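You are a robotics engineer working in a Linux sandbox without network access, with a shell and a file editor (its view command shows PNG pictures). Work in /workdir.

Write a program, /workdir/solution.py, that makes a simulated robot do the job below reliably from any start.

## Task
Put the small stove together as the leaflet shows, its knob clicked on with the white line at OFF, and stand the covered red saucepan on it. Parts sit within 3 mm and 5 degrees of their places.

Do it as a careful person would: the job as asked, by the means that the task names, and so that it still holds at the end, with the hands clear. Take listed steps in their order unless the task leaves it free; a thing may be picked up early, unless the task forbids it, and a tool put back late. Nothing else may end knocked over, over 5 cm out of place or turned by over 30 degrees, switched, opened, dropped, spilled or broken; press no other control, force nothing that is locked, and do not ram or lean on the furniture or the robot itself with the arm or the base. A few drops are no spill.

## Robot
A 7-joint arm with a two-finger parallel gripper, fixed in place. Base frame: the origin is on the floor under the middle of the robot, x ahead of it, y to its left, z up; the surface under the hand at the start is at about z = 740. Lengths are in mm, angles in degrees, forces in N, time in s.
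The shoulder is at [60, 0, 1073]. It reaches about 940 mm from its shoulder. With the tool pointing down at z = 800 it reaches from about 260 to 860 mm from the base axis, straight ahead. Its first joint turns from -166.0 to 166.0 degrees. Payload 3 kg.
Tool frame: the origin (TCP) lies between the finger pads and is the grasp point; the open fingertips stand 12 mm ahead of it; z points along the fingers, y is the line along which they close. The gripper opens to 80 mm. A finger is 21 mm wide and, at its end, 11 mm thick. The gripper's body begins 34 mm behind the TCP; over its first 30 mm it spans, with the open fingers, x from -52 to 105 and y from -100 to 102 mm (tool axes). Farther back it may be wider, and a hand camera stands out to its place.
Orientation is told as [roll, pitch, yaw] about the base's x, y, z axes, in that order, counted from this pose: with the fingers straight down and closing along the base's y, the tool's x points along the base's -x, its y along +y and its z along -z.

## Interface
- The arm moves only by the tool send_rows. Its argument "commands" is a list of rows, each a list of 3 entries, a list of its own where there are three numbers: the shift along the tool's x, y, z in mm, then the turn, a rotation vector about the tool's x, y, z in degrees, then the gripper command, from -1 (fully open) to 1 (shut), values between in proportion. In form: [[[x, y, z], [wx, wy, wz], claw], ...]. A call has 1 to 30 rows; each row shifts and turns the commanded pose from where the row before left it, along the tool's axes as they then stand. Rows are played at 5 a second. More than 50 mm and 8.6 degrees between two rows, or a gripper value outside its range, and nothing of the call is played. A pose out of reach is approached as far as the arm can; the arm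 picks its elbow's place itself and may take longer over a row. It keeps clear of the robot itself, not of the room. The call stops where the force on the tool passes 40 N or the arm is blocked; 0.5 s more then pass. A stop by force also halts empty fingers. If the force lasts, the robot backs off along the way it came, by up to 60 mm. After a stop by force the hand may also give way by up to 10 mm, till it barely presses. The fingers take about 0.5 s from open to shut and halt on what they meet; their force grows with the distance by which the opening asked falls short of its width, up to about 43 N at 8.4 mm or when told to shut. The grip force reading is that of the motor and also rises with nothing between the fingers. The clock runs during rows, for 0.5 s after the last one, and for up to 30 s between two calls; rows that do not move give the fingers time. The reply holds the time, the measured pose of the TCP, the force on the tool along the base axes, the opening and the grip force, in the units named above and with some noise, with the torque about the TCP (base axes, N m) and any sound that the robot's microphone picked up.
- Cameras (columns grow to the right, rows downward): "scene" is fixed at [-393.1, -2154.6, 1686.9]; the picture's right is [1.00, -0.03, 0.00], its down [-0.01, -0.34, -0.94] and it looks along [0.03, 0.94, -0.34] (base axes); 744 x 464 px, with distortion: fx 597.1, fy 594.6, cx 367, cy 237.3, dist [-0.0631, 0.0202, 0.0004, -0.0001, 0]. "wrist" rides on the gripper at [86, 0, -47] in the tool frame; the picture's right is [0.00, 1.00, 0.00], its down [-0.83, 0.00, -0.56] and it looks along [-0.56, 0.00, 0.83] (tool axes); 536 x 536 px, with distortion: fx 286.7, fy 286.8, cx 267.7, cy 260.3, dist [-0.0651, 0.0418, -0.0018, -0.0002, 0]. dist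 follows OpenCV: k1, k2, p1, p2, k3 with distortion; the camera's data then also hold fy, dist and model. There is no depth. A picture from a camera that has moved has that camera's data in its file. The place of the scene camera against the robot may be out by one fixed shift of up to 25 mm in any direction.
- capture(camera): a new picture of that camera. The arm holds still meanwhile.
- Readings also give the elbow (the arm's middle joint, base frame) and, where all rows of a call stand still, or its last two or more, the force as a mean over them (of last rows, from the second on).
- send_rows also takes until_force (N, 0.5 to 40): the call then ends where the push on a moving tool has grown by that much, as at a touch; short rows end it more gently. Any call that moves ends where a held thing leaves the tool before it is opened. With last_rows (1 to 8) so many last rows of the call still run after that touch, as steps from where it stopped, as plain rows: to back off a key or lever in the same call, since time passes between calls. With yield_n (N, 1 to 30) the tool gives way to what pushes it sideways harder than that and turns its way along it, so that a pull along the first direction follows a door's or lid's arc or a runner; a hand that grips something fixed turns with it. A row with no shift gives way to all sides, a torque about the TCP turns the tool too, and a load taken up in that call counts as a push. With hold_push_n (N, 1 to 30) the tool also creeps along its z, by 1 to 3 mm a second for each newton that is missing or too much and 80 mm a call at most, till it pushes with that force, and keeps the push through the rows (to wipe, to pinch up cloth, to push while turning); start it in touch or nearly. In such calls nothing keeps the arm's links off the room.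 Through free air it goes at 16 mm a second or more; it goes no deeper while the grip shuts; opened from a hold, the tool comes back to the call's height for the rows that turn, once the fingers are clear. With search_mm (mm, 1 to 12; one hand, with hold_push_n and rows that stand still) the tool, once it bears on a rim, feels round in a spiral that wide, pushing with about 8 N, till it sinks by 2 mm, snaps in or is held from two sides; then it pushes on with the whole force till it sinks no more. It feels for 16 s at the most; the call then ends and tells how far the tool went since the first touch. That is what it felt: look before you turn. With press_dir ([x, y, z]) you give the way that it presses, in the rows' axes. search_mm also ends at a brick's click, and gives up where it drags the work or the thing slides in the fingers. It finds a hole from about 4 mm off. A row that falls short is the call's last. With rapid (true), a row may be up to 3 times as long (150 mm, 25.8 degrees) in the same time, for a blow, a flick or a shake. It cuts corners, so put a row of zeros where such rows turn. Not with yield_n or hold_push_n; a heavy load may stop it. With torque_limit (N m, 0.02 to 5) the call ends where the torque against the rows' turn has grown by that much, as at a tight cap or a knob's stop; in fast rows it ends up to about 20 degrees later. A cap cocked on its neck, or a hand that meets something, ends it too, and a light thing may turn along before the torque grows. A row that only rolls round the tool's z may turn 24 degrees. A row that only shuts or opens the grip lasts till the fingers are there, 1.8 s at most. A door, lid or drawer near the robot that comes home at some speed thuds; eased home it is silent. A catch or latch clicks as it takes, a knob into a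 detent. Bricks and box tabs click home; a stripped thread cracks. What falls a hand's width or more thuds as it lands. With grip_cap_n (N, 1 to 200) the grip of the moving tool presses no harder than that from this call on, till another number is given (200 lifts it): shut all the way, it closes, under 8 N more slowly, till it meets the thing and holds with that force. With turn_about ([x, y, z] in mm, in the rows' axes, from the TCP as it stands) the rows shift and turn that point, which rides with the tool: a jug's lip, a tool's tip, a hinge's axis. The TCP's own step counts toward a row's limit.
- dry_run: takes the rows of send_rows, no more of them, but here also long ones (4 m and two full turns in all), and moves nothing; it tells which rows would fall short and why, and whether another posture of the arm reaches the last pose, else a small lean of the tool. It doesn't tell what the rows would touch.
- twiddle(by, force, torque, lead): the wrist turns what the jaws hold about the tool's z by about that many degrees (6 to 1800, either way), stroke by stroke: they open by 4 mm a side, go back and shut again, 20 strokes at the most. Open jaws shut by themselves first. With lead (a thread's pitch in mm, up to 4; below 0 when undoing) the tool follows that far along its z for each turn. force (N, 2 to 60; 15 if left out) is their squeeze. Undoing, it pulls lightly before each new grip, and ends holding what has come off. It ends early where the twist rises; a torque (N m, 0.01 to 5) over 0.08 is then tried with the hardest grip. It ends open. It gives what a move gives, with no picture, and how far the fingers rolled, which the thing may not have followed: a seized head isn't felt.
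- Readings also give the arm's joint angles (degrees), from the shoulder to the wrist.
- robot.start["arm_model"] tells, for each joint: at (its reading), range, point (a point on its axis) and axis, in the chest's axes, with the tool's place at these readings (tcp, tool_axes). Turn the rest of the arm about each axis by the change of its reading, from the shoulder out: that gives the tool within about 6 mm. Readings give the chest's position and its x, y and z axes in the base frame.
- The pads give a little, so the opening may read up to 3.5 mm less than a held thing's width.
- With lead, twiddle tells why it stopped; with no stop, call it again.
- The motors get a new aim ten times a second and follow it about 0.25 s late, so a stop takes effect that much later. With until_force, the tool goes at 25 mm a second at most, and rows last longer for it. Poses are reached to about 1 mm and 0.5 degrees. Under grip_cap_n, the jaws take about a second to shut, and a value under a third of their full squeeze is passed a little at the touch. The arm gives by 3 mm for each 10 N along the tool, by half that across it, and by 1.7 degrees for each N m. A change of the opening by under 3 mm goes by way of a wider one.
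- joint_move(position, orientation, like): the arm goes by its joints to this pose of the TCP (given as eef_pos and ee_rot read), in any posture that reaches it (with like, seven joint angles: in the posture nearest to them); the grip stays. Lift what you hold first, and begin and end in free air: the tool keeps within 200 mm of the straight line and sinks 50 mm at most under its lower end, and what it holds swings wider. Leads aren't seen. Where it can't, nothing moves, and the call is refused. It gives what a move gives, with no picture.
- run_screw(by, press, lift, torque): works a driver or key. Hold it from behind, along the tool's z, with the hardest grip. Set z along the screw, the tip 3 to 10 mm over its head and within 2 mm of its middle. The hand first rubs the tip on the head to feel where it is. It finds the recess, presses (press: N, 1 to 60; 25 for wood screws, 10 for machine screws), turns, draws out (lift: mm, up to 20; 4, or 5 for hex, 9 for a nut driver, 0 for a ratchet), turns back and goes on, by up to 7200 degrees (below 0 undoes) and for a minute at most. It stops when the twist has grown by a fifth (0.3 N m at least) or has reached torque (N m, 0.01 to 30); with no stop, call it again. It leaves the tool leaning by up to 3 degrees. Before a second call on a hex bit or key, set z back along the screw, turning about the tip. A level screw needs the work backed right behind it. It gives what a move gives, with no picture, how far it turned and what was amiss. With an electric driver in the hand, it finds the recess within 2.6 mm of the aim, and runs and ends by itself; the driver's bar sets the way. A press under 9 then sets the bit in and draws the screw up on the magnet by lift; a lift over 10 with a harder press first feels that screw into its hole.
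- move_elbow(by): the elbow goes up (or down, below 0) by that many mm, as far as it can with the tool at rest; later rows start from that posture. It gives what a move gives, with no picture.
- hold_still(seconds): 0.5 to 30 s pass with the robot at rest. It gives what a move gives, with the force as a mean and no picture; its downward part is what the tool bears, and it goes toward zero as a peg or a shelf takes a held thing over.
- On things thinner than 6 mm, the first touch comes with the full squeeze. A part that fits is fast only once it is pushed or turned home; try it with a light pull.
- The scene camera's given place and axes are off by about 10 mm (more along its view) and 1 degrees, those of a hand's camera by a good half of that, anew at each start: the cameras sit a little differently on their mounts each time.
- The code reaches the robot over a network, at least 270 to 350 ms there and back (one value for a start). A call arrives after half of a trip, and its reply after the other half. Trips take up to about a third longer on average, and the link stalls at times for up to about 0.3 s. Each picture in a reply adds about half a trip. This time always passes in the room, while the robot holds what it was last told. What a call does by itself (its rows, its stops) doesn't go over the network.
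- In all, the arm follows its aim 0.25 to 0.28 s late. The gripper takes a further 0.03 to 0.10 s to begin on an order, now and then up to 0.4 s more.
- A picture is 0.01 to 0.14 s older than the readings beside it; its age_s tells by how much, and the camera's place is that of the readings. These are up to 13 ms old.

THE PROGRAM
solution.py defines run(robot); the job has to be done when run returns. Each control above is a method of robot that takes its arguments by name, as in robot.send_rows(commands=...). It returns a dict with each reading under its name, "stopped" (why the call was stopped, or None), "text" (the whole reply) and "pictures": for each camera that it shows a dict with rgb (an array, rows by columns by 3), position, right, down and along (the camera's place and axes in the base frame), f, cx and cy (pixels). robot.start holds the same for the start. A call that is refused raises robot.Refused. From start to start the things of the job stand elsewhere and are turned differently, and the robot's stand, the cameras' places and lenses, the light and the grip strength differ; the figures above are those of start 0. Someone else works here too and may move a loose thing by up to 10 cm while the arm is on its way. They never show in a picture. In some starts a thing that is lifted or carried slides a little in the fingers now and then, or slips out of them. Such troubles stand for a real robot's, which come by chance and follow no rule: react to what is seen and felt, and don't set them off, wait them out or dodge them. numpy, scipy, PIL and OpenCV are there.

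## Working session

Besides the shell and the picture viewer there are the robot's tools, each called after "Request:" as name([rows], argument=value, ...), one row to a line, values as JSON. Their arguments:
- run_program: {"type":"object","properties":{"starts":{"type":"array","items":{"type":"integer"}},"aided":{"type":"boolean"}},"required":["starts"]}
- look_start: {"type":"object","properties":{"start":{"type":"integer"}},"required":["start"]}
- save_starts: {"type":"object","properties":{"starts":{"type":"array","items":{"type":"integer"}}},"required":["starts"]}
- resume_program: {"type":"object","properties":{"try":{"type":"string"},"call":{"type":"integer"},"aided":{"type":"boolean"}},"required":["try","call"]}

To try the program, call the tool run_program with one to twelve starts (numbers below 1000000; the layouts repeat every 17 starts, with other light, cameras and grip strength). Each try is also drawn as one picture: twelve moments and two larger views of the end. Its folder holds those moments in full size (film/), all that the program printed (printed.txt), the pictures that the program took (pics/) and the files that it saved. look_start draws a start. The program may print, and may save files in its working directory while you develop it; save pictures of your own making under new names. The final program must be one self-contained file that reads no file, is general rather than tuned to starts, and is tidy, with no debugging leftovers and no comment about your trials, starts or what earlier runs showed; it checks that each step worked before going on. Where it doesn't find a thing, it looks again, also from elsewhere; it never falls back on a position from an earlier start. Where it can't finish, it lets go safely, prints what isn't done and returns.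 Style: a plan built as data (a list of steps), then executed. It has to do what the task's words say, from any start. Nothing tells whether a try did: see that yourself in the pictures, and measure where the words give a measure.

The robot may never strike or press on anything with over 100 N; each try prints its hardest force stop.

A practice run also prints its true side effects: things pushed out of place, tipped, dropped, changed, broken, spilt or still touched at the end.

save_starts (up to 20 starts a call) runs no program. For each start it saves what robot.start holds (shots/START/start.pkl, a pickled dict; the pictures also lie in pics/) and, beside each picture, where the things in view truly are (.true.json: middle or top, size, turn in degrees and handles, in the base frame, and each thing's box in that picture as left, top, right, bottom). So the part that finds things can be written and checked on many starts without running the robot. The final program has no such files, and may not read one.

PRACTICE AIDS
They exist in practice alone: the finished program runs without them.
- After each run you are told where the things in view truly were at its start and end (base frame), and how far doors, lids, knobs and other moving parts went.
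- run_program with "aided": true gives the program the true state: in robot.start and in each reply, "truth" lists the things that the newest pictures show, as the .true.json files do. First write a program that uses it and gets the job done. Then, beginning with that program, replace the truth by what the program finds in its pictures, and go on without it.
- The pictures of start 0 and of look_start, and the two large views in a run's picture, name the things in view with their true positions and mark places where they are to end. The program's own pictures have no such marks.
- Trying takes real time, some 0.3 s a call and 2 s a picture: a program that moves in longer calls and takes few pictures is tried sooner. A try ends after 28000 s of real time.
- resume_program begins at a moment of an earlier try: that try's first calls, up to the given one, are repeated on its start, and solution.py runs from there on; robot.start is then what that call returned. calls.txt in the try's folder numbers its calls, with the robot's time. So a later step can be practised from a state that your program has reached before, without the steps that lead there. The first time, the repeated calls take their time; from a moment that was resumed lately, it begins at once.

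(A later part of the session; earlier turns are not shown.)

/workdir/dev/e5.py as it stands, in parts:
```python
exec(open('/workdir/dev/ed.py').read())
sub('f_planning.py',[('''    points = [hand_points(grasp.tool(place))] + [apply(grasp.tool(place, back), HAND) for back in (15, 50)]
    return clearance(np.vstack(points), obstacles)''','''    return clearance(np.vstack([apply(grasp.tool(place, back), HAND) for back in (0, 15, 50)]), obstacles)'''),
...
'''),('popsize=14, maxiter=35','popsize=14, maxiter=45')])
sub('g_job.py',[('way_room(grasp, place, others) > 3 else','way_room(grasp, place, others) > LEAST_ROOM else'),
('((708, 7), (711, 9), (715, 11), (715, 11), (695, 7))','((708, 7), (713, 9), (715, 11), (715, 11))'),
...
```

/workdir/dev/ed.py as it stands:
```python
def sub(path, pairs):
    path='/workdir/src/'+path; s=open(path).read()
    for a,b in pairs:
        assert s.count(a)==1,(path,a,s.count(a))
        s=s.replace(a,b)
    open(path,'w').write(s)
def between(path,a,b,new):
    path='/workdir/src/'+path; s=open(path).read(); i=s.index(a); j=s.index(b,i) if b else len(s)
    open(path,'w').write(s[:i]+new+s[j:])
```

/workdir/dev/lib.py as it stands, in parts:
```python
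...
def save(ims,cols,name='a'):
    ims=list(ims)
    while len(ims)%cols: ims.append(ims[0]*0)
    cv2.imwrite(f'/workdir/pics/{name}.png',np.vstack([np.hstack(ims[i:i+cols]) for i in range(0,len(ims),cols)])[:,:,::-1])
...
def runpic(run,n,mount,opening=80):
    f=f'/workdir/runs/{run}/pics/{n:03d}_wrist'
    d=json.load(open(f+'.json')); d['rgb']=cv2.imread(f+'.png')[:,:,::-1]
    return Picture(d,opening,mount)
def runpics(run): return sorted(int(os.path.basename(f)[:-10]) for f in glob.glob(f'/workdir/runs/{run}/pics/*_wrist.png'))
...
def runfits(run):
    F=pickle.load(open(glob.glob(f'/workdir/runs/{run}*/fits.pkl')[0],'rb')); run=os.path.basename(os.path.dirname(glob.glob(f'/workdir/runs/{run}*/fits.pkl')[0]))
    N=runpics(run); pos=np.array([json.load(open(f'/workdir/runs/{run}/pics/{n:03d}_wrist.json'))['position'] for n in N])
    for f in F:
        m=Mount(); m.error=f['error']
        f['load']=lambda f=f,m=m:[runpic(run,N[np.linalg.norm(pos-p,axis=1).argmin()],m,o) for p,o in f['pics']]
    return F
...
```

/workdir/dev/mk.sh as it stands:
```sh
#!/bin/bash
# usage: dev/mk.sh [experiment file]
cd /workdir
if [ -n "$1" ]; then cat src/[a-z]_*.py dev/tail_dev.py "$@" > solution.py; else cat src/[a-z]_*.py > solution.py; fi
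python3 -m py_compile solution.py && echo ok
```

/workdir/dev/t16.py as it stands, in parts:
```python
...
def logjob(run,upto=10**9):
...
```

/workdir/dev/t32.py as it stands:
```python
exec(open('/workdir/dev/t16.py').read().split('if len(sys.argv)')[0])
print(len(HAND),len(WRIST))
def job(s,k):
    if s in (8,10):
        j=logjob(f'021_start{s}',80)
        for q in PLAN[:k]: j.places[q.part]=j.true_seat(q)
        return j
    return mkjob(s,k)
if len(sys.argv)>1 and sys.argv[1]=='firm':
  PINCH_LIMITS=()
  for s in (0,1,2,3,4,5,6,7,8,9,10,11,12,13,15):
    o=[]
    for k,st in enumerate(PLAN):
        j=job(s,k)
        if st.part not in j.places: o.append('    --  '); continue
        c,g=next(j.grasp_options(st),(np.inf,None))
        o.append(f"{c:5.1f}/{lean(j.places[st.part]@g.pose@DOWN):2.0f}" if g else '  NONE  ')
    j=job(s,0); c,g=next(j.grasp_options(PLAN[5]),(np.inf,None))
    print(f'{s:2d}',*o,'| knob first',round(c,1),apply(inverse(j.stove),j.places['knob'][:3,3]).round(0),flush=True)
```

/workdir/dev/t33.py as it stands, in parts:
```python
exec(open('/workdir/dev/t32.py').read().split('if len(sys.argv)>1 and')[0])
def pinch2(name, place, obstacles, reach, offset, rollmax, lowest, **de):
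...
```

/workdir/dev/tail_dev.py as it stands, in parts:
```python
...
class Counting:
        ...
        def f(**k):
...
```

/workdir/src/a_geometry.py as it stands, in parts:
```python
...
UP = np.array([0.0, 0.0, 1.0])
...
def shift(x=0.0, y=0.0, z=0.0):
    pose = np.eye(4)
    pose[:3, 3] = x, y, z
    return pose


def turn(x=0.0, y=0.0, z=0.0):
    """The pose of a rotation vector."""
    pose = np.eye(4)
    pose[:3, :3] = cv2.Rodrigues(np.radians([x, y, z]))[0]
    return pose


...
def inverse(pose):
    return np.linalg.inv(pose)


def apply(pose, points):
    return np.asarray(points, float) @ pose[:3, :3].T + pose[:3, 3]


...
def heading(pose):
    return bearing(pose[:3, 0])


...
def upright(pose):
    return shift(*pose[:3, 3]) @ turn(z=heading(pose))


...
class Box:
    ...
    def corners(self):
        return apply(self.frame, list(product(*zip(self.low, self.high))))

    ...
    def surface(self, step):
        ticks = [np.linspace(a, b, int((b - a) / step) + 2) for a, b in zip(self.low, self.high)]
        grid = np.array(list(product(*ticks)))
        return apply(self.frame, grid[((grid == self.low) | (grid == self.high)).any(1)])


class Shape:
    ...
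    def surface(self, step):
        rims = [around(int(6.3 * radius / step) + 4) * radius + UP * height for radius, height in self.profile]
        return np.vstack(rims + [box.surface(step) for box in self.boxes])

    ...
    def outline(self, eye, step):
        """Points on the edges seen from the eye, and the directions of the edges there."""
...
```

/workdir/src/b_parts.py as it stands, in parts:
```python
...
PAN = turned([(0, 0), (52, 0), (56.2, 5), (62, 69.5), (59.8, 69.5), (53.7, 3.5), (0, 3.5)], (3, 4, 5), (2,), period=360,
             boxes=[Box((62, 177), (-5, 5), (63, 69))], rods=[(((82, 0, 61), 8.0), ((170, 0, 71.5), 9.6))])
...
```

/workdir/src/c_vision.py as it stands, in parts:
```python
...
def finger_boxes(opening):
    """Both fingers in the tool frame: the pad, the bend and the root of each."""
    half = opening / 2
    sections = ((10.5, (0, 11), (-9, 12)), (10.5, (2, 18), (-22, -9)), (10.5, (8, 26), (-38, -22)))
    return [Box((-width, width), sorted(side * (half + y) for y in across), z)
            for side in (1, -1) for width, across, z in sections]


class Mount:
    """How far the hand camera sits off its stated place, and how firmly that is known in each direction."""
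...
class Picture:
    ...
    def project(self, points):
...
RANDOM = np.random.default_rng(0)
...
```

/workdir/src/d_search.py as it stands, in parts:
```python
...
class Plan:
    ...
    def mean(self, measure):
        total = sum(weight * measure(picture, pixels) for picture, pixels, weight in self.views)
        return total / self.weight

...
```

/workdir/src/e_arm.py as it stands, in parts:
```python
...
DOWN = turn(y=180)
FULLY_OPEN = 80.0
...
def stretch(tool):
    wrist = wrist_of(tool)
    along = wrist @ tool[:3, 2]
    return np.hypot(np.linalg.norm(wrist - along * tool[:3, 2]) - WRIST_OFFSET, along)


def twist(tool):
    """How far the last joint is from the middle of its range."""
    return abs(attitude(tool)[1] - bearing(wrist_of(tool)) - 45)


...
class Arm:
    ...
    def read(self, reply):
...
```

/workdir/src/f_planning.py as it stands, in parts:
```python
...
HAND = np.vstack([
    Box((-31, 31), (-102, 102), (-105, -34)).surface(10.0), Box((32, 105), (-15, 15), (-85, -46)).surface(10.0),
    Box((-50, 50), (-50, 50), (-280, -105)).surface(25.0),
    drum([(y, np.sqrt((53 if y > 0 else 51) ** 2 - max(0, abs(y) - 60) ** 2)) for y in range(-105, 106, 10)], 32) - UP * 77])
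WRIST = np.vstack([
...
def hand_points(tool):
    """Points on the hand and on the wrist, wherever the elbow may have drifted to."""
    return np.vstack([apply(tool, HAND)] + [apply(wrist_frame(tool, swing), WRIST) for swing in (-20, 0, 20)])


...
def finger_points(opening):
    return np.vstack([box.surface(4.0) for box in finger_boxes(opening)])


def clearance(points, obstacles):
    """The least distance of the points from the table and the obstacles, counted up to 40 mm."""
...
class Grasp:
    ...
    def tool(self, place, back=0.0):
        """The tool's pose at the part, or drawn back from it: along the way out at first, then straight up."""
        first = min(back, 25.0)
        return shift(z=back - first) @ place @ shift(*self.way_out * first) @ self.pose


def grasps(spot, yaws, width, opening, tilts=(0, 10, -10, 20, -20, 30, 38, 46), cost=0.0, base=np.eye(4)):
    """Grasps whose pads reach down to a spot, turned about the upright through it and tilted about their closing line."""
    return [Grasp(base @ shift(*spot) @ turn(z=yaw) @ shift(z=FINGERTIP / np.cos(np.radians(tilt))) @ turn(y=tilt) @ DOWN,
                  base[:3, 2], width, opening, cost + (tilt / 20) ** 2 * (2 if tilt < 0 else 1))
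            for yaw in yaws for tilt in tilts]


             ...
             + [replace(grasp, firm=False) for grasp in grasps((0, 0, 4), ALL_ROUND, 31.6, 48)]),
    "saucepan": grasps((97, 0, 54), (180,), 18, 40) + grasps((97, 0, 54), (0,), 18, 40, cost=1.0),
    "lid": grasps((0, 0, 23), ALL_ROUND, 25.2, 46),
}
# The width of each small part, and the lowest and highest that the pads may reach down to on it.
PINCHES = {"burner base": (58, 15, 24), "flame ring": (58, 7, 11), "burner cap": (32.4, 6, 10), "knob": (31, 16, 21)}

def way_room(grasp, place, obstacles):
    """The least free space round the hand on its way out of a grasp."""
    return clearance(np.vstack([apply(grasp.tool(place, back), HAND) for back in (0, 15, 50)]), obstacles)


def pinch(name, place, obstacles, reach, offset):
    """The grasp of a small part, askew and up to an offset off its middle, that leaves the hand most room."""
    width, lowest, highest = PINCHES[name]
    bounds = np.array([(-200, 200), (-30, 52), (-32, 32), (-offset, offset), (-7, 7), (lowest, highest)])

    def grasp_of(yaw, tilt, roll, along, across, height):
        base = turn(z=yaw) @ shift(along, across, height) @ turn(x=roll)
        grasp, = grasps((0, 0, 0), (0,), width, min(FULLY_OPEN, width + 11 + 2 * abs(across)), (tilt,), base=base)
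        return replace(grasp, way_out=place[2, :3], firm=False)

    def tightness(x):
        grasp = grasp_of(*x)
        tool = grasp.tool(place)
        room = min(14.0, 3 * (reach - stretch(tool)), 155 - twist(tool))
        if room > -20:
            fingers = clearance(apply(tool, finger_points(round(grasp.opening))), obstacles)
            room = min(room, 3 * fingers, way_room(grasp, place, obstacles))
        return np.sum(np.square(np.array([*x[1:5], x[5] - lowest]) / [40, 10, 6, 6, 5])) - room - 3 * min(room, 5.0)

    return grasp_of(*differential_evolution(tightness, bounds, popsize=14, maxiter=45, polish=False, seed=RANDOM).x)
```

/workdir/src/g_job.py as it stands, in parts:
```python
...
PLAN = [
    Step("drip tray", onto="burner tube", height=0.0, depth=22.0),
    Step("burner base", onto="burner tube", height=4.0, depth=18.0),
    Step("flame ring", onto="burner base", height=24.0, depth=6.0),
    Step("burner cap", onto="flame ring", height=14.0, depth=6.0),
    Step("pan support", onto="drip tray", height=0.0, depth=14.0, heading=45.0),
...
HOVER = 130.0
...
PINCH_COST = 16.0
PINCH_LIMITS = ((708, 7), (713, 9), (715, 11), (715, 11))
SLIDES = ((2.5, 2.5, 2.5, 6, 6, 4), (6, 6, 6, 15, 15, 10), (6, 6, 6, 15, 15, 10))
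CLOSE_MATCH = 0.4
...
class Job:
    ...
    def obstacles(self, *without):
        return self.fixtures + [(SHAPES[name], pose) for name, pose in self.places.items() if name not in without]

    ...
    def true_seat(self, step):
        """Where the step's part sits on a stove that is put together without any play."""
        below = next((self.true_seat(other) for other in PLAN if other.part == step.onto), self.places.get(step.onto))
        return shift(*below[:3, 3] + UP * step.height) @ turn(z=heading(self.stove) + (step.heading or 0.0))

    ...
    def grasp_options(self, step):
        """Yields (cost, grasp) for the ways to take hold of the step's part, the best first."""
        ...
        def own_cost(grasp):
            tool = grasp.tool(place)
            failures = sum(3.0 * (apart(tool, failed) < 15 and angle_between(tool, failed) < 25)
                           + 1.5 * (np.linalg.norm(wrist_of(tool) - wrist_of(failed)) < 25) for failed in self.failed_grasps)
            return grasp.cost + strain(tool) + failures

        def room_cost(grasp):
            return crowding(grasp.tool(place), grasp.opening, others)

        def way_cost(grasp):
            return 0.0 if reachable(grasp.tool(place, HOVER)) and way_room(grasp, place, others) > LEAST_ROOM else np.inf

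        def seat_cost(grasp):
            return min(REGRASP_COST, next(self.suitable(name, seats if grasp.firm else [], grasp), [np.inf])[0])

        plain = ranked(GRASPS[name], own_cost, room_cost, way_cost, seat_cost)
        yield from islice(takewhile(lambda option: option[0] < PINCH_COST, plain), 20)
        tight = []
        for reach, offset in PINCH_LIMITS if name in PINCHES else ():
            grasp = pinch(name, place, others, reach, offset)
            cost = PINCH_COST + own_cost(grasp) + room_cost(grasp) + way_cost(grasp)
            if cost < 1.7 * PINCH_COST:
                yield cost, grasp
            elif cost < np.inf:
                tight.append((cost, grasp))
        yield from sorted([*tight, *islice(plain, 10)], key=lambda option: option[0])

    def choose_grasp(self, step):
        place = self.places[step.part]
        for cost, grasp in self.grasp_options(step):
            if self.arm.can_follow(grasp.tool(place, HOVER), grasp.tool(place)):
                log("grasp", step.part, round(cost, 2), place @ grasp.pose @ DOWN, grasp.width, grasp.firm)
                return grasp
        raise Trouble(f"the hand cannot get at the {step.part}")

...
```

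```bash
cd /workdir && cat > dev/t34.py <<'EOF'
exec(open('/workdir/dev/lib.py').read())
run='026_start3'
F=runfits(run); f=[f for f in F if f['call']==334][-1]
m=Mount(); m.error=f['error']
N=runpics(run); N=[n for n in N if n>369][:8]; print(N)
p0=runpic(run,N[0],m,40); place=f['pose']; G=inverse(place)@p0.tool
ims=[]
for n in (N[0],N[1],N[2]):
    p=runpic(run,n,m,40 if n==N[0] else 18.4); guess=p.tool@inverse(G)
    im=p.rgb.copy()
    pts,_=PAN.outline(apply(inverse(guess),p.eye),4)
    for x,y in p.project(apply(guess,pts)): cv2.circle(im,(int(x),int(y)),1,(0,255,0),-1)
    ims.append(im)
save(ims,3)
EOF
python3 dev/t34.py
```

```text
[373, 378, 383, 387, 396, 398, 402, 404]
```

View /workdir/pics/a.png

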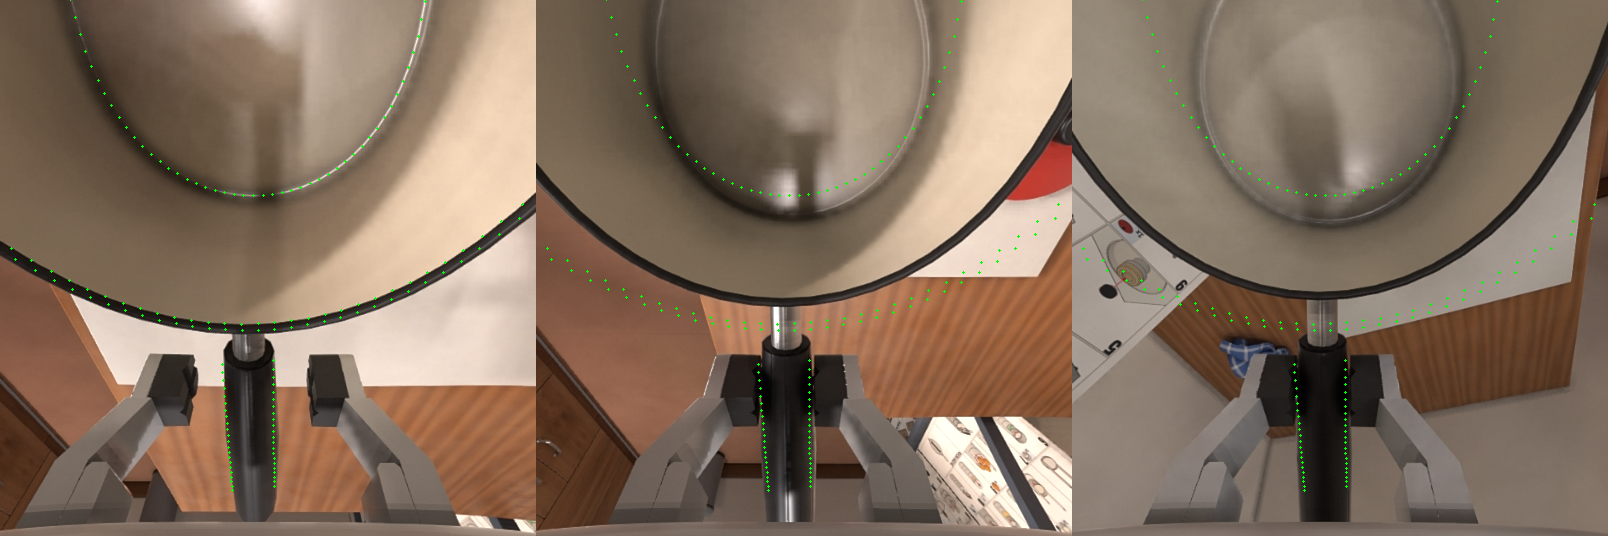

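```bash
cd /workdir && grep -E "^#(27[89]|28[0-3]|31[01]|340|369|393) " runs/026_start5/arm.txt | cut -c1-330; grep -E "found" runs/026_start5/log.txt | cut -c1-110; cat > dev/t35.py <<'EOF'
exec(open('/workdir/dev/t16.py').read().split('if len(sys.argv)')[0])
run=sys.argv[1]; j=logjob(run,60)
for q in PLAN[:int(sys.argv[2])]: j.places[q.part]=j.true_seat(q)
j.places.pop(sys.argv[3]); names=['body','inlet','board','leaf']+list(j.places)
for l in open(f'/workdir/runs/{run}/arm.txt'):
    if l.split()[0][1:] in sys.argv[4:]:
        p,r=[eval(x) for x in re.findall(r'\[[^\]]*\]',l)[:2]]
        tool=shift(*p); tool[:3,:3]=Rotation.from_euler('xyz',r,degrees=True).as_matrix()@DOWN[:3,:3]
        print(l.split()[0],'stove frame',apply(inverse(j.stove),p).round(0),'stretch',round(stretch(tool)))
        for nm,pts in (('hand',apply(tool,HAND)),('wrist',hand_points(tool)[len(HAND):]),('fing',apply(tool,finger_points(45)))):
            c=[(round(clearance(pts,[o]),1),n) for o,n in zip(j.obstacles(),names)]; c.sort(); print('   ',nm,c[:3])
        print('    corner in tool',apply(inverse(tool)@j.stove,[105,120,75]).round(0))
EOF
python3 dev/t35.py 026_start5 5 knob 279 311 340 369 393
```

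```text
#278 1r [431.5, 722.2, 803.2] [-27.7, 18.2, 112.2] F[0.2, 0.4, -0.2] w55.0 q[60.7, 71.8, 16.8, 48.1, -55.1, 63.3, -24.5] 
#279 10r [431.7, 723.4, 777.3] [-27.7, 18.1, 111.7] F[-0.1, -1.1, 0.7] w55.0 q[61.8, 76.6, 16.1, 42.8, -54.7, 63.3, -24.7] 
#280 1r [431.1, 722.6, 777.7] [-27.7, 18.1, 111.7] F[-0.1, 1.1, -0.7] w55.0 q[61.7, 76.1, 16.1, 43.8, -54.8, 63.0, -24.4] 
#282 1r [430.8, 723.0, 778.3] [-27.3, 17.9, 112.3] F[-0.1, 0.0, 1.7] w0.0 q[61.4, 75.7, 16.4, 44.4, -54.7, 62.6, -24.9] 
#283 1r [431.0, 722.6, 777.7] [-27.3, 17.9, 112.3] F[0.7, 0.9, 0.3] w9.7 q[61.3, 75.6, 16.4, 44.6, -54.7, 62.5, -24.8] 
#310 7r [469.2, 723.2, 803.3] [-12.7, 10.1, -124.7] F[0.6, -0.1, 0.3] w55.3 q[37.7, 84.3, 55.4, 41.3, -48.4, 59.7, -168.5] 
#311 10r [469.3, 723.0, 788.4] [-13.1, 10.0, -124.3] F[1.1, -0.1, 1.3] w55.3 q[39.0, 86.4, 55.0, 38.5, -47.7, 59.5, -170.2] stopped in row 8: the force on the tool changed by as much as was asked; the commanded pose now lies on the row's line, as far along as the tool got
#340 11r [467.6, 725.1, 787.5] [-2.4, 10.6, -127.3] F[1.2, 0.6, 0.6] w50.0 q[42.1, 85.6, 53.6, 37.7, -58.9, 61.7, -159.1] stopped in row 10: the force on the tool changed by as much as was asked; the commanded pose now lies on the row's line, as far along as the tool got
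#369 10r [465.8, 725.5, 786.9] [-3.3, 10.3, -124.2] F[-0.5, -0.9, 0.6] w46.1 q[48.4, 79.0, 30.1, 39.8, -31.3, 55.8, -167.7] stopped in row 8: the force on the tool changed by as much as was asked; the commanded pose now lies on the row's line, as far along as the tool got
#393 11r [462.9, 726.4, 787.7] [-5.3, 10.4, -124.6] F[-0.2, -0.4, 0.2] w42.0 q[44.0, 81.3, 41.5, 40.6, -42.1, 57.1, -165.5] stopped in row 9: the force on the tool changed by as much as was asked; the commanded pose now lies on the row's line, as far along as the tool got
#35 found saucepan [s0.76 c0.74 n1119] (-109.3 -219.7 -0.5|0.3 -0.1 -90.1)
#35 found lid [s0.85 c0.83 n464] (60.0 -222.2 -1.2|-0.1 0.1 -41.8)
#35 found pan support [s0.60 c0.85 n1776] (60.0 327.1 -1.4|-0.3 -0.0 -35.0)
#35 found drip tray [s0.72 c1.00 n1314] (-109.8 228.0 -0.8|0.0 0.3 -41.8)
#35 found burner base [s0.60 c1.00 n542] (19.7 -358.1 -0.8|-0.2 0.7 -41.8)
#35 found flame ring [s0.74 c0.95 n421] (107.7 -381.3 -1.3|-1.1 0.9 -41.8)
#35 found knob [s0.67 c0.90 n251] (140.2 133.2 -0.8|-0.4 0.0 154.6)
#35 found burner cap [s0.61 c0.90 n124] (-147.3 424.6 -2.2|-24.0 -9.2 -41.0)
#279 stove frame [131. 143.  31.] stretch 709
    hand [(np.float64(4.0), 'body'), (np.float64(5.2), 'board'), (np.float64(11.2), 'burner base')]
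    wrist [(np.float64(40.0), 'board'), (np.float64(40.0), 'body'), (np.float64(40.0), 'burner base')]
    fing [(np.float64(3.1), 'board'), (np.float64(9.1), 'body'), (np.float64(9.1), 'burner base')]
    corner in tool [ 43.  -1. -36.]
#311 stove frame [158. 118.  42.] stretch 714
    hand [(np.float64(8.5), 'body'), (np.float64(24.8), 'leaf'), (np.float64(35.5), 'pan support')]
    wrist [(np.float64(32.7), 'pan support'), (np.float64(39.8), 'drip tray'), (np.float64(40.0), 'board')]
    fing [(np.float64(21.9), 'board'), (np.float64(27.6), 'body'), (np.float64(27.6), 'burner base')]
    corner in tool [-45. -24. -37.]
#340 stove frame [159. 121.  42.] stretch 713
    hand [(np.float64(6.2), 'body'), (np.float64(29.3), 'leaf'), (np.float64(34.0), 'pan support')]
    wrist [(np.float64(36.0), 'pan support'), (np.float64(39.8), 'drip tray'), (np.float64(40.0), 'board')]
    fing [(np.float64(26.5), 'board'), (np.float64(32.4), 'body'), (np.float64(32.4), 'burner base')]
    corner in tool [-46. -11. -42.]
#369 stove frame [157. 122.  41.] stretch 714
    hand [(np.float64(6.0), 'body'), (np.float64(29.3), 'leaf'), (np.float64(36.0), 'pan support')]
    wrist [(np.float64(35.1), 'pan support'), (np.float64(39.8), 'drip tray'), (np.float64(40.0), 'board')]
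    fing [(np.float64(25.5), 'board'), (np.float64(31.3), 'body'), (np.float64(31.3), 'burner base')]
    corner in tool [-44. -13. -42.]
#393 stove frame [156. 125.  42.] stretch 712
    hand [(np.float64(5.6), 'body'), (np.float64(30.5), 'leaf'), (np.float64(34.7), 'pan support')]
    wrist [(np.float64(34.0), 'pan support'), (np.float64(39.8), 'drip tray'), (np.float64(40.0), 'board')]
    fing [(np.float64(25.0), 'board'), (np.float64(31.0), 'body'), (np.float64(31.0), 'burner base')]
    corner in tool [-44. -11. -41.]
```

```bash
cd /workdir && cat runs/024_start0/printed.txt | head -30; cat runs/025_start0/log.txt 2>/dev/null | head -3; ls dev/x*.py; python3 - <<'EOF'
exec(open('/workdir/dev/t16.py').read().split('if len(sys.argv)')[0])
run='026_start5'; j=logjob(run,60)
for l in open(f'/workdir/runs/{run}/arm.txt'):
    if 'force on the tool changed' in l and int(l.split()[0][1:])>300:
        p,r=[eval(x) for x in re.findall(r'\[[^\]]*\]',l)[:2]]
        tool=shift(*p); tool[:3,:3]=Rotation.from_euler('xyz',r,degrees=True).as_matrix()@DOWN[:3,:3]
        E=apply(inverse(tool)@j.stove,[[105,120,75],[105,100,75],[105,60,75],[85,120,75]]).round(0)
        print(l.split()[0],*E)
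EOF
```

```text
side 1 Y (0, 13, 19, 25, 32, 42, 60, 85)
#6     settle (1.6 0.0 0.3|-0.2 0.2 0.2)
#7     settle (0.5 0.0 0.2|-0.2 0.2 0.2)
28   32   31   31   31   31   31   31   34    last [ 29.  85. -34.]
#35     settle (0.7 0.2 -1.1|-0.1 -0.0 -0.1)
#36     settle (0.5 0.4 -0.2|-0.1 -0.0 -0.1)
36   37   38   38   38   37   37   38   49    last [ 35.  85. -49.]
#70     settle (0.4 0.2 0.0|0.0 0.1 -0.0)
#77     settle (1.0 -0.7 0.5|0.1 -0.3 -0.0)
#78     settle (-0.1 -0.2 0.3|-0.3 -0.0 -0.0)
42   45   44   44   45   44   44   45    -    last [ 42.  85. -58.]
#94     settle (0.2 -0.9 0.4|-0.1 -0.4 -0.0)
#101     settle (0.6 -0.2 0.2|0.0 -0.2 -0.1)
#108     settle (-0.0 0.4 0.4|0.0 -0.1 0.4)
48   49   49   54   54   54   52   54    -    last [ 48.  85. -58.]
55   49    -    last [ 55.  14. -57.]
65   49    -    last [ 66.  13. -58.]
90   49   49    -    last [ 90.  19. -58.]
side -1 Y (0, 13, 19, 25, 32, 42, 60, 85)
#135     settle (-0.5 -0.8 -1.4|0.0 -0.1 -0.0)
#136     settle (-0.6 0.4 -0.3|0.0 -0.1 -0.0)
#146     settle (-0.0 -0.1 -0.2|-0.1 0.2 -0.0)
#156     settle (0.4 0.6 0.1|0.3 0.3 -0.0)
28   34   34   34   34   34   34   34   34    last [-28. -86. -34.]
36   44   44   44   44   44   44   44   48    last [-36. -85. -48.]
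#193     settle (0.4 -0.2 0.2|-0.3 -0.2 -0.3)
42   45   45   50   51   51   50   52    -    last [-42. -85. -57.]
#212     settle (0.4 -1.2 0.0|-0.3 -0.0 -0.0)
#213     settle (-0.7 0.1 0.1|-0.3 -0.0 -0.0)
48   45   45    -    last [-48. -19. -59.]
dev/x1.py
dev/x2.py
dev/x3.py
dev/x4.py
dev/x5.py
#311 [-45. -24. -37.] [-50.  -5. -42.] [-59.  32. -52.] [-64. -29. -39.]
#340 [-46. -11. -42.] [-49.   8. -44.] [-57.  48. -47.] [-65. -15. -46.]
#369 [-44. -13. -42.] [-49.   6. -44.] [-59.  45. -48.] [-64. -18. -45.]
#393 [-44. -11. -41.] [-48.   8. -44.] [-58.  47. -49.] [-63. -16. -44.]
#416 [-45.  -9. -42.] [-48.  11. -44.] [-53.  50. -47.] [-65. -12. -46.]
#442 [-45. -11. -42.] [-48.   8. -44.] [-54.  48. -47.] [-64. -15. -46.]
#468 [-45. -12. -41.] [-49.   8. -44.] [-58.  46. -49.] [-64. -16. -44.]
#492 [-45. -11. -42.] [-48.   9. -44.] [-54.  48. -48.] [-65. -14. -45.]
#515 [-46. -12. -42.] [-50.   7. -44.] [-58.  46. -48.] [-65. -16. -45.]
#538 [-45. -11. -42.] [-50.   9. -44.] [-58.  48. -48.] [-65. -15. -45.]
#564 [-44. -13. -41.] [-49.   7. -43.] [-58.  45. -49.] [-63. -18. -44.]
```

```bash
cd /workdir && python3 - <<'EOF'
exec(open('/workdir/dev/ed.py').read())
sub('f_planning.py',[
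('''    Box((-50, 50), (-50, 50), (-280, -105)).surface(25.0),
''','''    Box((-52, -31), (-17, 17), (-85, -44)).surface(10.0), Box((-50, 50), (-50, 50), (-280, -105)).surface(25.0),
''')])
EOF
cat > dev/t36.py <<'EOF'
exec(open('/workdir/dev/t32.py').read().split('if len(sys.argv)>1 and')[0])
def pinch2(name, place, obstacles, reach, offset, rollmax, amax, hs, **de):
    width=31
    bounds = np.array([(-200, 200), (-30, 55), (-rollmax, rollmax), (-offset, offset), (-amax, amax), hs])
    def grasp_of(yaw, tilt, roll, along, across, height):
        base = turn(z=yaw) @ shift(along, across, height) @ turn(x=roll)
        grasp, = grasps((0, 0, 0), (0,), width, min(FULLY_OPEN, width + 7 + 2 * abs(across)), (tilt,), base=base)
        return replace(grasp, way_out=place[2, :3], firm=False)
    def tightness(x):
        grasp = grasp_of(*x)
        tool = grasp.tool(place)
        room = min(14.0, 3 * (reach - stretch(tool)), 155 - twist(tool))
        if room > -40:
            fingers = clearance(apply(tool, finger_points(round(grasp.opening))), obstacles)
            room = min(room, 3 * fingers, way_room(grasp, place, obstacles))
        return np.sum(np.square(np.array([*x[1:5], x[5] - 16]) / [40, 10, 6, 20, 5])) - room - 3 * min(room, 5.0)
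    r=differential_evolution(tightness, bounds, polish=False, seed=RANDOM, **de)
    return grasp_of(*r.x), r
j=job(5,0); place=upright(j.places['knob'])@turn(z=heading(j.stove)-heading(j.places['knob'])); others=j.obstacles('knob')
for lim in eval(sys.argv[1]):
  for de in (dict(popsize=14,maxiter=45),dict(popsize=14,maxiter=45)):
    t=time.time(); g,r=pinch2('knob',place,others,*lim,**de); tool=g.tool(place)
    print(lim,round(r.fun,1),r.x.round(0),'room',round(way_room(g,place,others),1),'fing',round(clearance(apply(tool,finger_points(round(g.opening))),others),1),'st',round(stretch(tool)),round(stretch(g.tool(place,HOVER))),'tw',round(twist(tool)),round(time.time()-t),flush=True)
EOF
python3 dev/t36.py "[(712,4,15,21,(4,21)),(712,4,25,21,(4,21)),(712,4,8,21,(4,21))]" > /tmp/o1 & python3 dev/t36.py "[(712,7,15,21,(4,21)),(715,4,15,21,(4,21)),(712,4,32,7,(4,21))]" > /tmp/o2; wait; cat /tmp/o1 /tmp/o2
```

```text
1918 162
(712, 4, 15, 21, (4, 21)) -5.0 [-151.    7.   15.   -4.  -20.   20.] room 2.3 fing 5.3 st 711 703 tw 139 20
(712, 4, 15, 21, (4, 21)) -2.5 [-151.    7.   14.   -3.  -21.   21.] room 1.7 fing 6.2 st 709 701 tw 139 17
(712, 4, 25, 21, (4, 21)) -1.6 [-154.    8.   17.   -4.  -16.   19.] room 1.5 fing 3.6 st 711 702 tw 137 14
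(712, 4, 25, 21, (4, 21)) -11.2 [ 68.  14. -20.   1.  18.  21.] room 4.6 fing 1.4 st 711 702 tw 7 14
(712, 4, 8, 21, (4, 21)) 2.9 [199.  10.   7.  -4. -20.  20.] room -0.0 fing 11.5 st 711 704 tw 131 17
(712, 4, 8, 21, (4, 21)) 3.6 [200.   9.   7.  -3. -19.  21.] room -0.3 fing 12.7 st 712 705 tw 132 13
1918 162
(712, 7, 15, 21, (4, 21)) 2.6 [-138.    0.   14.    2.  -21.   21.] room 0.4 fing 7.6 st 710 703 tw 152 14
(712, 7, 15, 21, (4, 21)) -1.1 [200.  11.  12.  -7. -18.  21.] room 1.4 fing 8.4 st 710 702 tw 131 18
(715, 4, 15, 21, (4, 21)) 1.0 [198.   9.  10.  -4. -18.  20.] room 0.5 fing 9.1 st 714 706 tw 130 17
(715, 4, 15, 21, (4, 21)) -9.1 [ 57.   6. -15.  -0.  20.  21.] room 3.3 fing 6.3 st 713 707 tw 15 13
(712, 4, 32, 7, (4, 21)) 2.8 [-155.    9.   30.   -1.   -6.   21.] room 2.0 fing 0.6 st 711 700 tw 134 16
(712, 4, 32, 7, (4, 21)) 1.2 [-152.    8.   30.   -4.   -7.   21.] room 2.3 fing 0.9 st 711 699 tw 136 17
```

```bash
cd /workdir && cat > dev/t37.py <<'EOF'
exec(open('/workdir/dev/t32.py').read().split('if len(sys.argv)>1 and')[0])
j=job(5,0); place=upright(j.places['knob'])@turn(z=heading(j.stove)-heading(j.places['knob'])); others=j.obstacles('knob')
def explore(phi,h,reach=712):
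    d=place[:3,:3]@turn(z=phi)[:3,0]
    def tool_of(yaw,tilt,roll,opening,side):
        R=place@turn(z=yaw)@turn(x=roll)@turn(y=tilt)@DOWN
        box=finger_boxes(opening)[0 if side>0 else 3]; C=apply(R,box.corners())
        tip=C[np.argsort(C[:,2])[:2]].mean(0); tip[2]=np.sort(C[:,2])[1]
        return shift(*(place[:3,3]+UP*h-d*21-tip))@R
    def f(x):
        tool=tool_of(*x); end=shift(*d*45)@tool
        room=min(14,3*(reach-stretch(tool)),3*(reach-stretch(end)),155-twist(tool))
        if room>-40:
            F=finger_points(round(x[3]))
            room=min(room,2*clearance(np.vstack([apply(t,F) for t in (tool,end)]),others),clearance(np.vstack([apply(t,HAND) for t in (tool,end,shift(*d*20)@tool,shift(z=20)@tool)]),others))
        return -room+((x[1]/40)**2+(x[2]/40)**2)
    best=min((differential_evolution(f,[(a,a+200),(-30,55),(-50,50),(0,80),(-1,1)],popsize=10,maxiter=30,polish=False,seed=RANDOM) for a in (-190,-10)),key=lambda r:r.fun)
    print(phi,h,round(-best.fun,1),best.x.round(0),'st',round(stretch(tool_of(*best.x))),'tw',round(twist(tool_of(*best.x))),flush=True)
for phi,h in eval(sys.argv[1]): explore(phi,h)
EOF
python3 dev/t37.py "[(60,21),(90,21),(120,21),(90,8)]" > /tmp/o1 & python3 dev/t37.py "[(150,21),(135,21),(270,21),(135,8)]" > /tmp/o2; wait; cat /tmp/o1 /tmp/o2
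```

```text
1918 162
60 21 -8.6 [-131.   10.   -2.   78.    0.] st 679 tw 163
90 21 -4.1 [-158.   13.   -3.   74.   -1.] st 701 tw 142
120 21 -2.9 [-156.    7.   29.   72.   -1.] st 711 tw 138
90 8 -8.7 [-160.   12.   -2.   64.   -1.] st 702 tw 139
1918 162
150 21 -0.8 [-138.    1.   47.   69.   -1.] st 712 tw 150
135 21 -2.3 [ 27.  -8. -47.  80.   1.] st 712 tw 42
270 21 -4.2 [-157.   13.    0.   75.   -0.] st 713 tw 139
135 8 -6.0 [-143.    8.    9.   69.    0.] st 713 tw 149
```

```bash
cd /workdir && cat > dev/t38.py <<'EOF'
exec(open('/workdir/dev/t32.py').read().split('if len(sys.argv)>1 and')[0])
j=job(5,0); place=upright(j.places['knob'])@turn(z=heading(j.stove)-heading(j.places['knob'])); others=j.obstacles('knob')
others=[o for o in others if isinstance(o[0],Box)]
def explore(reach,offset,top,margin=7):
    def grasp_of(yaw, tilt, roll, along, across):
        base = turn(z=yaw) @ shift(z=top-10*abs(np.sin(np.radians(roll)))) @ turn(x=roll) @ shift(along, across)
        grasp, = grasps((0, 0, 0), (0,), 31, min(FULLY_OPEN, 31 + margin + 2 * abs(across)), (tilt,), base=base)
        return replace(grasp, way_out=place[2, :3], firm=False)
    def f(x):
        grasp = grasp_of(*x); tool = grasp.tool(place)
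        room = min(14.0, 3 * (reach - stretch(tool)), 158 - twist(tool))
        if room > -60:
            fingers = clearance(apply(tool, finger_points(round(grasp.opening))), others)
            room = min(room, 3 * fingers, clearance(apply(tool,HAND), others))
        return -room
    for a in (-180,-120,-60,0,60,120):
        r=differential_evolution(f,[(a,a+60),(-30,55),(-45,45),(-offset,offset),(-21,21)],popsize=12,maxiter=40,polish=False,seed=RANDOM)
        tool=grasp_of(*r.x).tool(place)
        print((reach,offset,top),round(-r.fun,1),r.x.round(0),'st',round(stretch(tool)),'tw',round(twist(tool)),'corner',apply(inverse(tool)@j.stove,[105,120,75]).round(0),flush=True)
explore(*eval(sys.argv[1]))
EOF
python3 dev/t38.py "715,5,23" > /tmp/o1 & python3 dev/t38.py "717,8,24" > /tmp/o2; wait; cat /tmp/o1 /tmp/o2
```

```text
1918 162
(715, 5, 23) -1.1 [-161.    9.   31.    4.    2.] st 715 tw 128 corner [-27.  30. -42.]
(715, 5, 23) -4.2 [-120.  -13.   33.   -3.    1.] st 715 tw 162 corner [-42.  12. -41.]
(715, 5, 23) -1.9 [ -2. -20. -27.   5. -13.] st 715 tw 69 corner [ 26. -26. -44.]
(715, 5, 23) 0.2 [10. -9.  0.  5. 20.] st 714 tw 57 corner [ 34. -28. -47.]
(715, 5, 23) 3.6 [ 82.  22. -25.   5.   1.] st 713 tw 3 corner [ 41.   4. -40.]
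(715, 5, 23) -2.7 [179.  23.  32.  -5.  16.] st 714 tw 113 corner [-25.  26. -42.]
1918 162
(717, 8, 24) 0.1 [-138.   -1.   34.   -6.   10.] st 716 tw 149 corner [-41.  11. -42.]
(717, 8, 24) -3.1 [-120.  -17.   34.    7.    0.] st 718 tw 161 corner [-35.  12. -40.]
(717, 8, 24) -0.9 [ -1. -21. -28.   7. -12.] st 717 tw 68 corner [ 28. -27. -43.]
(717, 8, 24) 1.9 [ 58.   9. -31.   4. -21.] st 716 tw 16 corner [ 40.  11. -43.]
(717, 8, 24) 5.0 [ 82.  22. -24.   8.   0.] st 715 tw 4 corner [ 43.   7. -38.]
(717, 8, 24) -1.3 [180.  18.  33.   8.  15.] st 717 tw 111 corner [-17.  27. -35.]
```

```bash
cd /workdir && cat > /tmp/e4.py <<'EOF'
exec(open('/workdir/dev/ed.py').read())
between('f_planning.py','def pinch(name',None,'''def pinches(name, place, obstacles):
    """Grasps of a small part, askew and off its middle, that leave the hand most room: one for each quarter turn."""
    width, lowest, highest = PINCHES[name]

    def grasp_of(yaw, tilt, roll, along, across, height):
        base = turn(z=yaw) @ shift(z=height - 0.45 * width * abs(np.sin(np.radians(roll)))) @ turn(x=roll) @ shift(along, across)
        cost = (roll / 12) ** 2 + (along / 5) ** 2 + (across / 6) ** 2 + ((height - lowest) / 5) ** 2
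        grasp, = grasps((0, 0, 0), (0,), width, min(FULLY_OPEN, width + 11 + 2 * abs(across)), (tilt,), cost, base)
        return replace(grasp, way_out=place[2, :3], firm=False)

    def tightness(x):
        grasp = grasp_of(*x)
        tool = grasp.tool(place)
        room = min(14.0, 3 * (715 - stretch(tool)), 155 - twist(tool))
        if room > -30:
            fingers = clearance(apply(tool, finger_points(round(grasp.opening))), obstacles)
            room = min(room, 3 * fingers, way_room(grasp, place, obstacles))
        return grasp.cost + max(0.0, (stretch(tool) - 700) / 6) ** 2 - room - 5 * min(room, 4.0)

    bounds = [(-30, 52), (-32, 32), (-6, 6), (-7, 7), (lowest, highest)]
    return [grasp_of(*differential_evolution(tightness, [(yaw, yaw + 90), *bounds], popsize=10, maxiter=35, polish=False,
                                             seed=RANDOM).x) for yaw in (0, 90, 180, 270)]
''')
sub('f_planning.py',[
('"knob": (31, 16, 21)}','"knob": (31, 18, 24)}'),
('''    "saucepan": grasps((97, 0, 54), (180,), 18, 40) + grasps((97, 0, 54), (0,), 18, 40, cost=1.0),
''','''    "saucepan": [grasp for yaw in range(80, 281, 20)
                 for grasp in grasps((0, 0, 0), (90, 270), 3, 20, (0, 10), abs(yaw - 180) / 100,
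                                     base=turn(z=yaw) @ shift(58.9, 0, 46) @ turn(y=5.2))],
'''),
])
between('g_job.py','        tight = []\n','    def choose_grasp','''        tight = [(PINCH_COST + own_cost(grasp) + room_cost(grasp) + way_cost(grasp), grasp)
                 for grasp in (pinches(name, place, others) if name in PINCHES else ())]
        rest = sorted([*tight, *islice(plain, 10)], key=lambda option: option[0])
        yield from takewhile(lambda option: option[0] < np.inf, rest)

''')
sub('g_job.py',[('PINCH_LIMITS = ((708, 7), (713, 9), (715, 11), (715, 11))\n','')])
EOF
python3 /tmp/e4.py; cat > dev/t39.py <<'EOF'
exec(open('/workdir/dev/t32.py').read().split('if len(sys.argv)>1 and')[0])
for s,k in eval(sys.argv[1]):
    j=job(s,k); place=j.places['knob']; others=j.obstacles('knob'); t=time.time()
    for c,g in islice(j.grasp_options(PLAN[5]),2):
        tool=g.tool(place)
        print(s,k,f"cost {c:.1f} own {g.cost:.1f} w {g.width}",'tip',apply(inverse(place)@tool,[0,0,12]).round(0),'rot',Rotation.from_matrix((inverse(j.stove)@tool@DOWN)[:3,:3]).as_euler('ZXY',degrees=True).round(0),'room',round(way_room(g,place,others),1),'fing',round(clearance(apply(tool,finger_points(round(g.opening))),others),1),'st',round(stretch(tool)),'tw',round(twist(tool)),round(time.time()-t),flush=True)
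EOF
python3 dev/t39.py "[(5,0),(5,5),(5,5),(3,5)]" > /tmp/o1 & python3 dev/t39.py "[(5,0),(8,0),(8,5),(10,0),(10,5)]" > /tmp/o2; wait; cat /tmp/o1 /tmp/o2
```

```text
1918 162
5 0 cost 55.5 own 8.3 w 31 tip [ 1. -1. 20.] rot [ 84. -25.  23.] room 3.3 fing 2.0 st 714 tw 5 42
5 5 cost 55.7 own 8.3 w 31 tip [-0. -1. 20.] rot [ 82. -25.  22.] room 3.1 fing 1.6 st 713 tw 4 46
5 5 cost 57.0 own 8.1 w 31 tip [ 0. -1. 20.] rot [ 81. -25.  21.] room 3.1 fing 2.1 st 714 tw 3 41
3 5 cost 16.7 own 0.5 w 31.6 tip [-1.  2.  4.] rot [ 26.   0. -11.] room 9.7 fing 3.1 st 696 tw 34 25
3 5 cost 18.4 own 0.4 w 31 tip [-1.  1. 18.] rot [17. -2. -9.] room 14.8 fing 15.6 st 698 tw 43 25
1918 162
5 0 cost 55.5 own 8.3 w 31 tip [ 1. -1. 20.] rot [ 84. -25.  23.] room 3.3 fing 2.0 st 714 tw 5 41
8 0 cost 19.0 own 0.7 w 31 tip [-0. -2. 21.] rot [ 2.  1. 12.] room 14.3 fing 18.5 st 701 tw 55 38
8 0 cost 21.4 own 1.9 w 31 tip [-1. -4. 24.] rot [-179.   -0.   -7.] room 9.9 fing 22.0 st 680 tw 123 38
8 5 cost 21.3 own 1.7 w 31 tip [-0. -3. 24.] rot [-180.   -0.   -6.] room 9.8 fing 22.6 st 678 tw 123 45
8 5 cost 21.8 own 2.3 w 31 tip [ 3. -2. 24.] rot [10.  3. 13.] room 11.5 fing 20.8 st 705 tw 47 45
10 0 cost 19.4 own 1.1 w 31 tip [-1.  2. 21.] rot [-2.  0. 18.] room 14.2 fing 17.4 st 700 tw 53 38
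10 0 cost 21.9 own 2.0 w 31 tip [-1.  1. 24.] rot [-180.    0.  -11.] room 9.6 fing 22.0 st 674 tw 128 38
10 5 cost 20.8 own 2.3 w 31 tip [-3.  2. 23.] rot [ 4.  5. 19.] room 13.9 fing 17.0 st 702 tw 46 44
10 5 cost 21.9 own 2.0 w 31 tip [ 0.  1. 24.] rot [-179.    0.  -11.] room 9.6 fing 21.9 st 674 tw 128 44
```

```bash
cd /workdir && python3 - <<'EOF'
exec(open('/workdir/dev/ed.py').read())
sub('f_planning.py',[
('room = min(room, 3 * fingers, way_room(grasp, place, obstacles))','room = min(room, 3 * fingers, clearance(apply(tool, HAND), obstacles))'),
('((height - lowest) / 5) ** 2','((height - lowest) / 3) ** 2'),
])
EOF
python3 dev/t39.py "[(5,0),(10,5)]"; dev/mk.sh dev/full.py
```

```text
1918 162
5 0 cost 67.2 own 9.0 w 31 tip [ 2. -0. 18.] rot [ 81. -24.  21.] room 2.1 fing 0.8 st 714 tw 3 31
10 5 cost 20.5 own 1.9 w 31 tip [-2.  1. 21.] rot [ 3.  2. 19.] room 10.2 fing 17.1 st 704 tw 48 35
10 5 cost 22.7 own 1.3 w 31 tip [-0. -0. 20.] rot [-179.    0.  -10.] room 7.7 fing 18.5 st 672 tw 129 35
ok
```

Request:
run_program(starts=[5,3,11,12], aided=true)

```text
start 5: the program ran to its end; ended at 832 s after 418 calls; force stops 0; side effects: none; picture: runs/027_start5/film.png
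truly, at the start (base frame, mm): small steel stove middle [418.0, 506.0, 794.0], turned -48.0 degrees; drip tray middle [196.0, 627.0, 753.0], turned 132.0 degrees; burner base middle [684.0, 277.0, 761.0], turned 132.0 degrees; brass flame ring middle [765.0, 319.0, 756.0], turned 6.0 degrees; small pan support middle [256.0, 814.0, 778.0], turned 142.0 degrees; red saucepan middle [533.0, 251.0, 787.0], turned -48.0 degrees; red saucepan lid middle [623.0, 405.0, 764.0], turned 132.0 degrees; white work board middle [408.0, 510.0, 743.0], turned -48.0 degrees
truly, at the end (base frame, mm): small steel stove middle [418.0, 506.0, 794.0], turned -48.0 degrees; drip tray middle [429.0, 531.0, 828.0], turned 97.0 degrees; burner base middle [430.0, 530.0, 840.0], turned 159.0 degrees; brass flame ring middle [430.0, 530.0, 859.0], turned -42.0 degrees; small pan support middle [430.0, 531.0, 853.0], turned 132.0 degrees; red saucepan middle [409.0, 584.0, 926.0], turned 112.0 degrees; red saucepan lid middle [429.0, 530.0, 967.0], turned -111.0 degrees; stove knob middle [393.0, 387.0, 837.0], turned -49.0 degrees; white work board middle [408.0, 510.0, 743.0], turned -48.0 degrees
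The stove is put together and the covered saucepan stands on it.
cpu 233
tray 1.3/0 | base 0.5/0 | ring 0.5/0 | cap 0.5/0 | support 1.3/0/0d | knob 0.4/0/-1d | saucepan 1.3/0/0d | lid 0.5/0

start 3: the program ran to its end; ended at 776 s after 424 calls; force stops 0; side effects: none; picture: runs/027_start3/film.png
truly, at the start (base frame, mm): small steel stove middle [482.0, 429.0, 794.0], turned -46.0 degrees; drip tray middle [254.0, 540.0, 753.0], turned 134.0 degrees; burner base middle [799.0, 156.0, 760.0], turned -143.0 degrees; brass flame ring middle [712.0, 481.0, 753.0], turned 126.0 degrees; small pan support middle [335.0, 757.0, 778.0], turned 138.0 degrees; red saucepan middle [608.0, 179.0, 787.0], turned -46.0 degrees; red saucepan lid middle [737.0, 326.0, 764.0], turned -144.0 degrees; stove knob middle [467.0, 700.0, 760.0], turned -141.0 degrees; white work board middle [471.0, 433.0, 743.0], turned -46.0 degrees
truly, at the end (base frame, mm): small steel stove middle [482.0, 429.0, 794.0], turned -46.0 degrees; drip tray middle [492.0, 454.0, 828.0], turned 103.0 degrees; burner base middle [493.0, 454.0, 840.0], turned 156.0 degrees; brass flame ring middle [494.0, 455.0, 859.0], turned 9.0 degrees; small pan support middle [493.0, 455.0, 853.0], turned 134.0 degrees; red saucepan middle [470.0, 507.0, 926.0], turned 114.0 degrees; red saucepan lid middle [493.0, 454.0, 967.0], turned -130.0 degrees; stove knob middle [462.0, 309.0, 837.0], turned -46.0 degrees; white work board middle [471.0, 433.0, 743.0], turned -46.0 degrees
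#161 TROUBLE the flame ring is not where it was
The stove is put together and the covered saucepan stands on it.
cpu 153
tray 1.0/0 | base 0.9/0 | ring 2.2/0 | cap 2.2/0 | support 1.8/0/0d | knob 0.9/0/0d | saucepan 1.2/0/0d | lid 0.9/0

start 11: the program ran to its end; ended at 653 s after 373 calls; force stops 0; side effects: none; picture: runs/027_start11/film.png
truly, at the start (base frame, mm): small steel stove middle [383.0, 453.0, 794.0], turned -43.0 degrees; drip tray middle [173.0, 555.0, 753.0], turned -47.0 degrees; burner base middle [715.0, 186.0, 759.0], turned -25.0 degrees; brass flame ring middle [752.0, 307.0, 756.0], turned 72.0 degrees; burner cap middle [362.0, 760.0, 748.0], turned -138.0 degrees; small pan support middle [132.0, 807.0, 778.0], turned 46.0 degrees; red saucepan middle [520.0, 208.0, 787.0], turned -43.0 degrees; red saucepan lid middle [584.0, 349.0, 764.0], turned 133.0 degrees; stove knob middle [328.0, 681.0, 760.0], turned -138.0 degrees
truly, at the end (base frame, mm): small steel stove middle [382.0, 452.0, 794.0], turned -43.0 degrees; drip tray middle [391.0, 478.0, 828.0], turned -89.0 degrees; burner base middle [392.0, 477.0, 840.0], turned 22.0 degrees; brass flame ring middle [393.0, 477.0, 859.0], turned 104.0 degrees; small pan support middle [391.0, 478.0, 853.0], turned 47.0 degrees; red saucepan middle [367.0, 529.0, 926.0], turned 118.0 degrees; red saucepan lid middle [394.0, 477.0, 967.0], turned -120.0 degrees; stove knob middle [368.0, 332.0, 837.0], turned -43.0 degrees; white work board middle [372.0, 456.0, 743.0], turned -43.0 degrees
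The stove is put together and the covered saucepan stands on it.
cpu 120
tray 1.3/0 | base 0.7/0 | ring 1.6/0 | cap 2.0/0 | support 1.3/0/0d | knob 1.3/0/0d | saucepan 3.0/0/1d | lid 2.6/0

start 12: the program ran to its end; ended at 788 s after 451 calls; force stops 0; side effects: none; picture: runs/027_start12/film.png
truly, at the start (base frame, mm): small steel stove middle [489.0, 432.0, 794.0], turned -43.0 degrees; drip tray middle [258.0, 533.0, 753.0], turned 137.0 degrees; burner base middle [795.0, 186.0, 761.0], turned 41.0 degrees; brass flame ring middle [831.0, 312.0, 756.0], turned 164.0 degrees; small pan support middle [336.0, 767.0, 778.0], turned 129.0 degrees; red saucepan middle [625.0, 186.0, 787.0], turned -43.0 degrees; red saucepan lid middle [702.0, 348.0, 764.0], turned 137.0 degrees; stove knob middle [376.0, 577.0, 760.0], turned -165.0 degrees; white work board middle [479.0, 435.0, 743.0], turned -43.0 degrees
truly, at the end (base frame, mm): small steel stove middle [489.0, 431.0, 794.0], turned -43.0 degrees; drip tray middle [498.0, 457.0, 828.0], turned 108.0 degrees; burner base middle [499.0, 457.0, 840.0], turned 57.0 degrees; brass flame ring middle [499.0, 456.0, 859.0], turned 106.0 degrees; small pan support middle [499.0, 457.0, 853.0], turned 136.0 degrees; red saucepan middle [475.0, 510.0, 926.0], turned 117.0 degrees; red saucepan lid middle [501.0, 458.0, 967.0], turned -117.0 degrees; stove knob middle [474.0, 311.0, 837.0], turned -43.0 degrees; white work board middle [479.0, 435.0, 743.0], turned -43.0 degrees
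The stove is put together and the covered saucepan stands on it.
cpu 154
tray 1.3/0 | base 1.4/0 | ring 0.7/0 | cap 0.7/0 | support 1.4/0/-1d | knob 1.2/0/0d | saucepan 3.9/0/0d | lid 3.4/0
```

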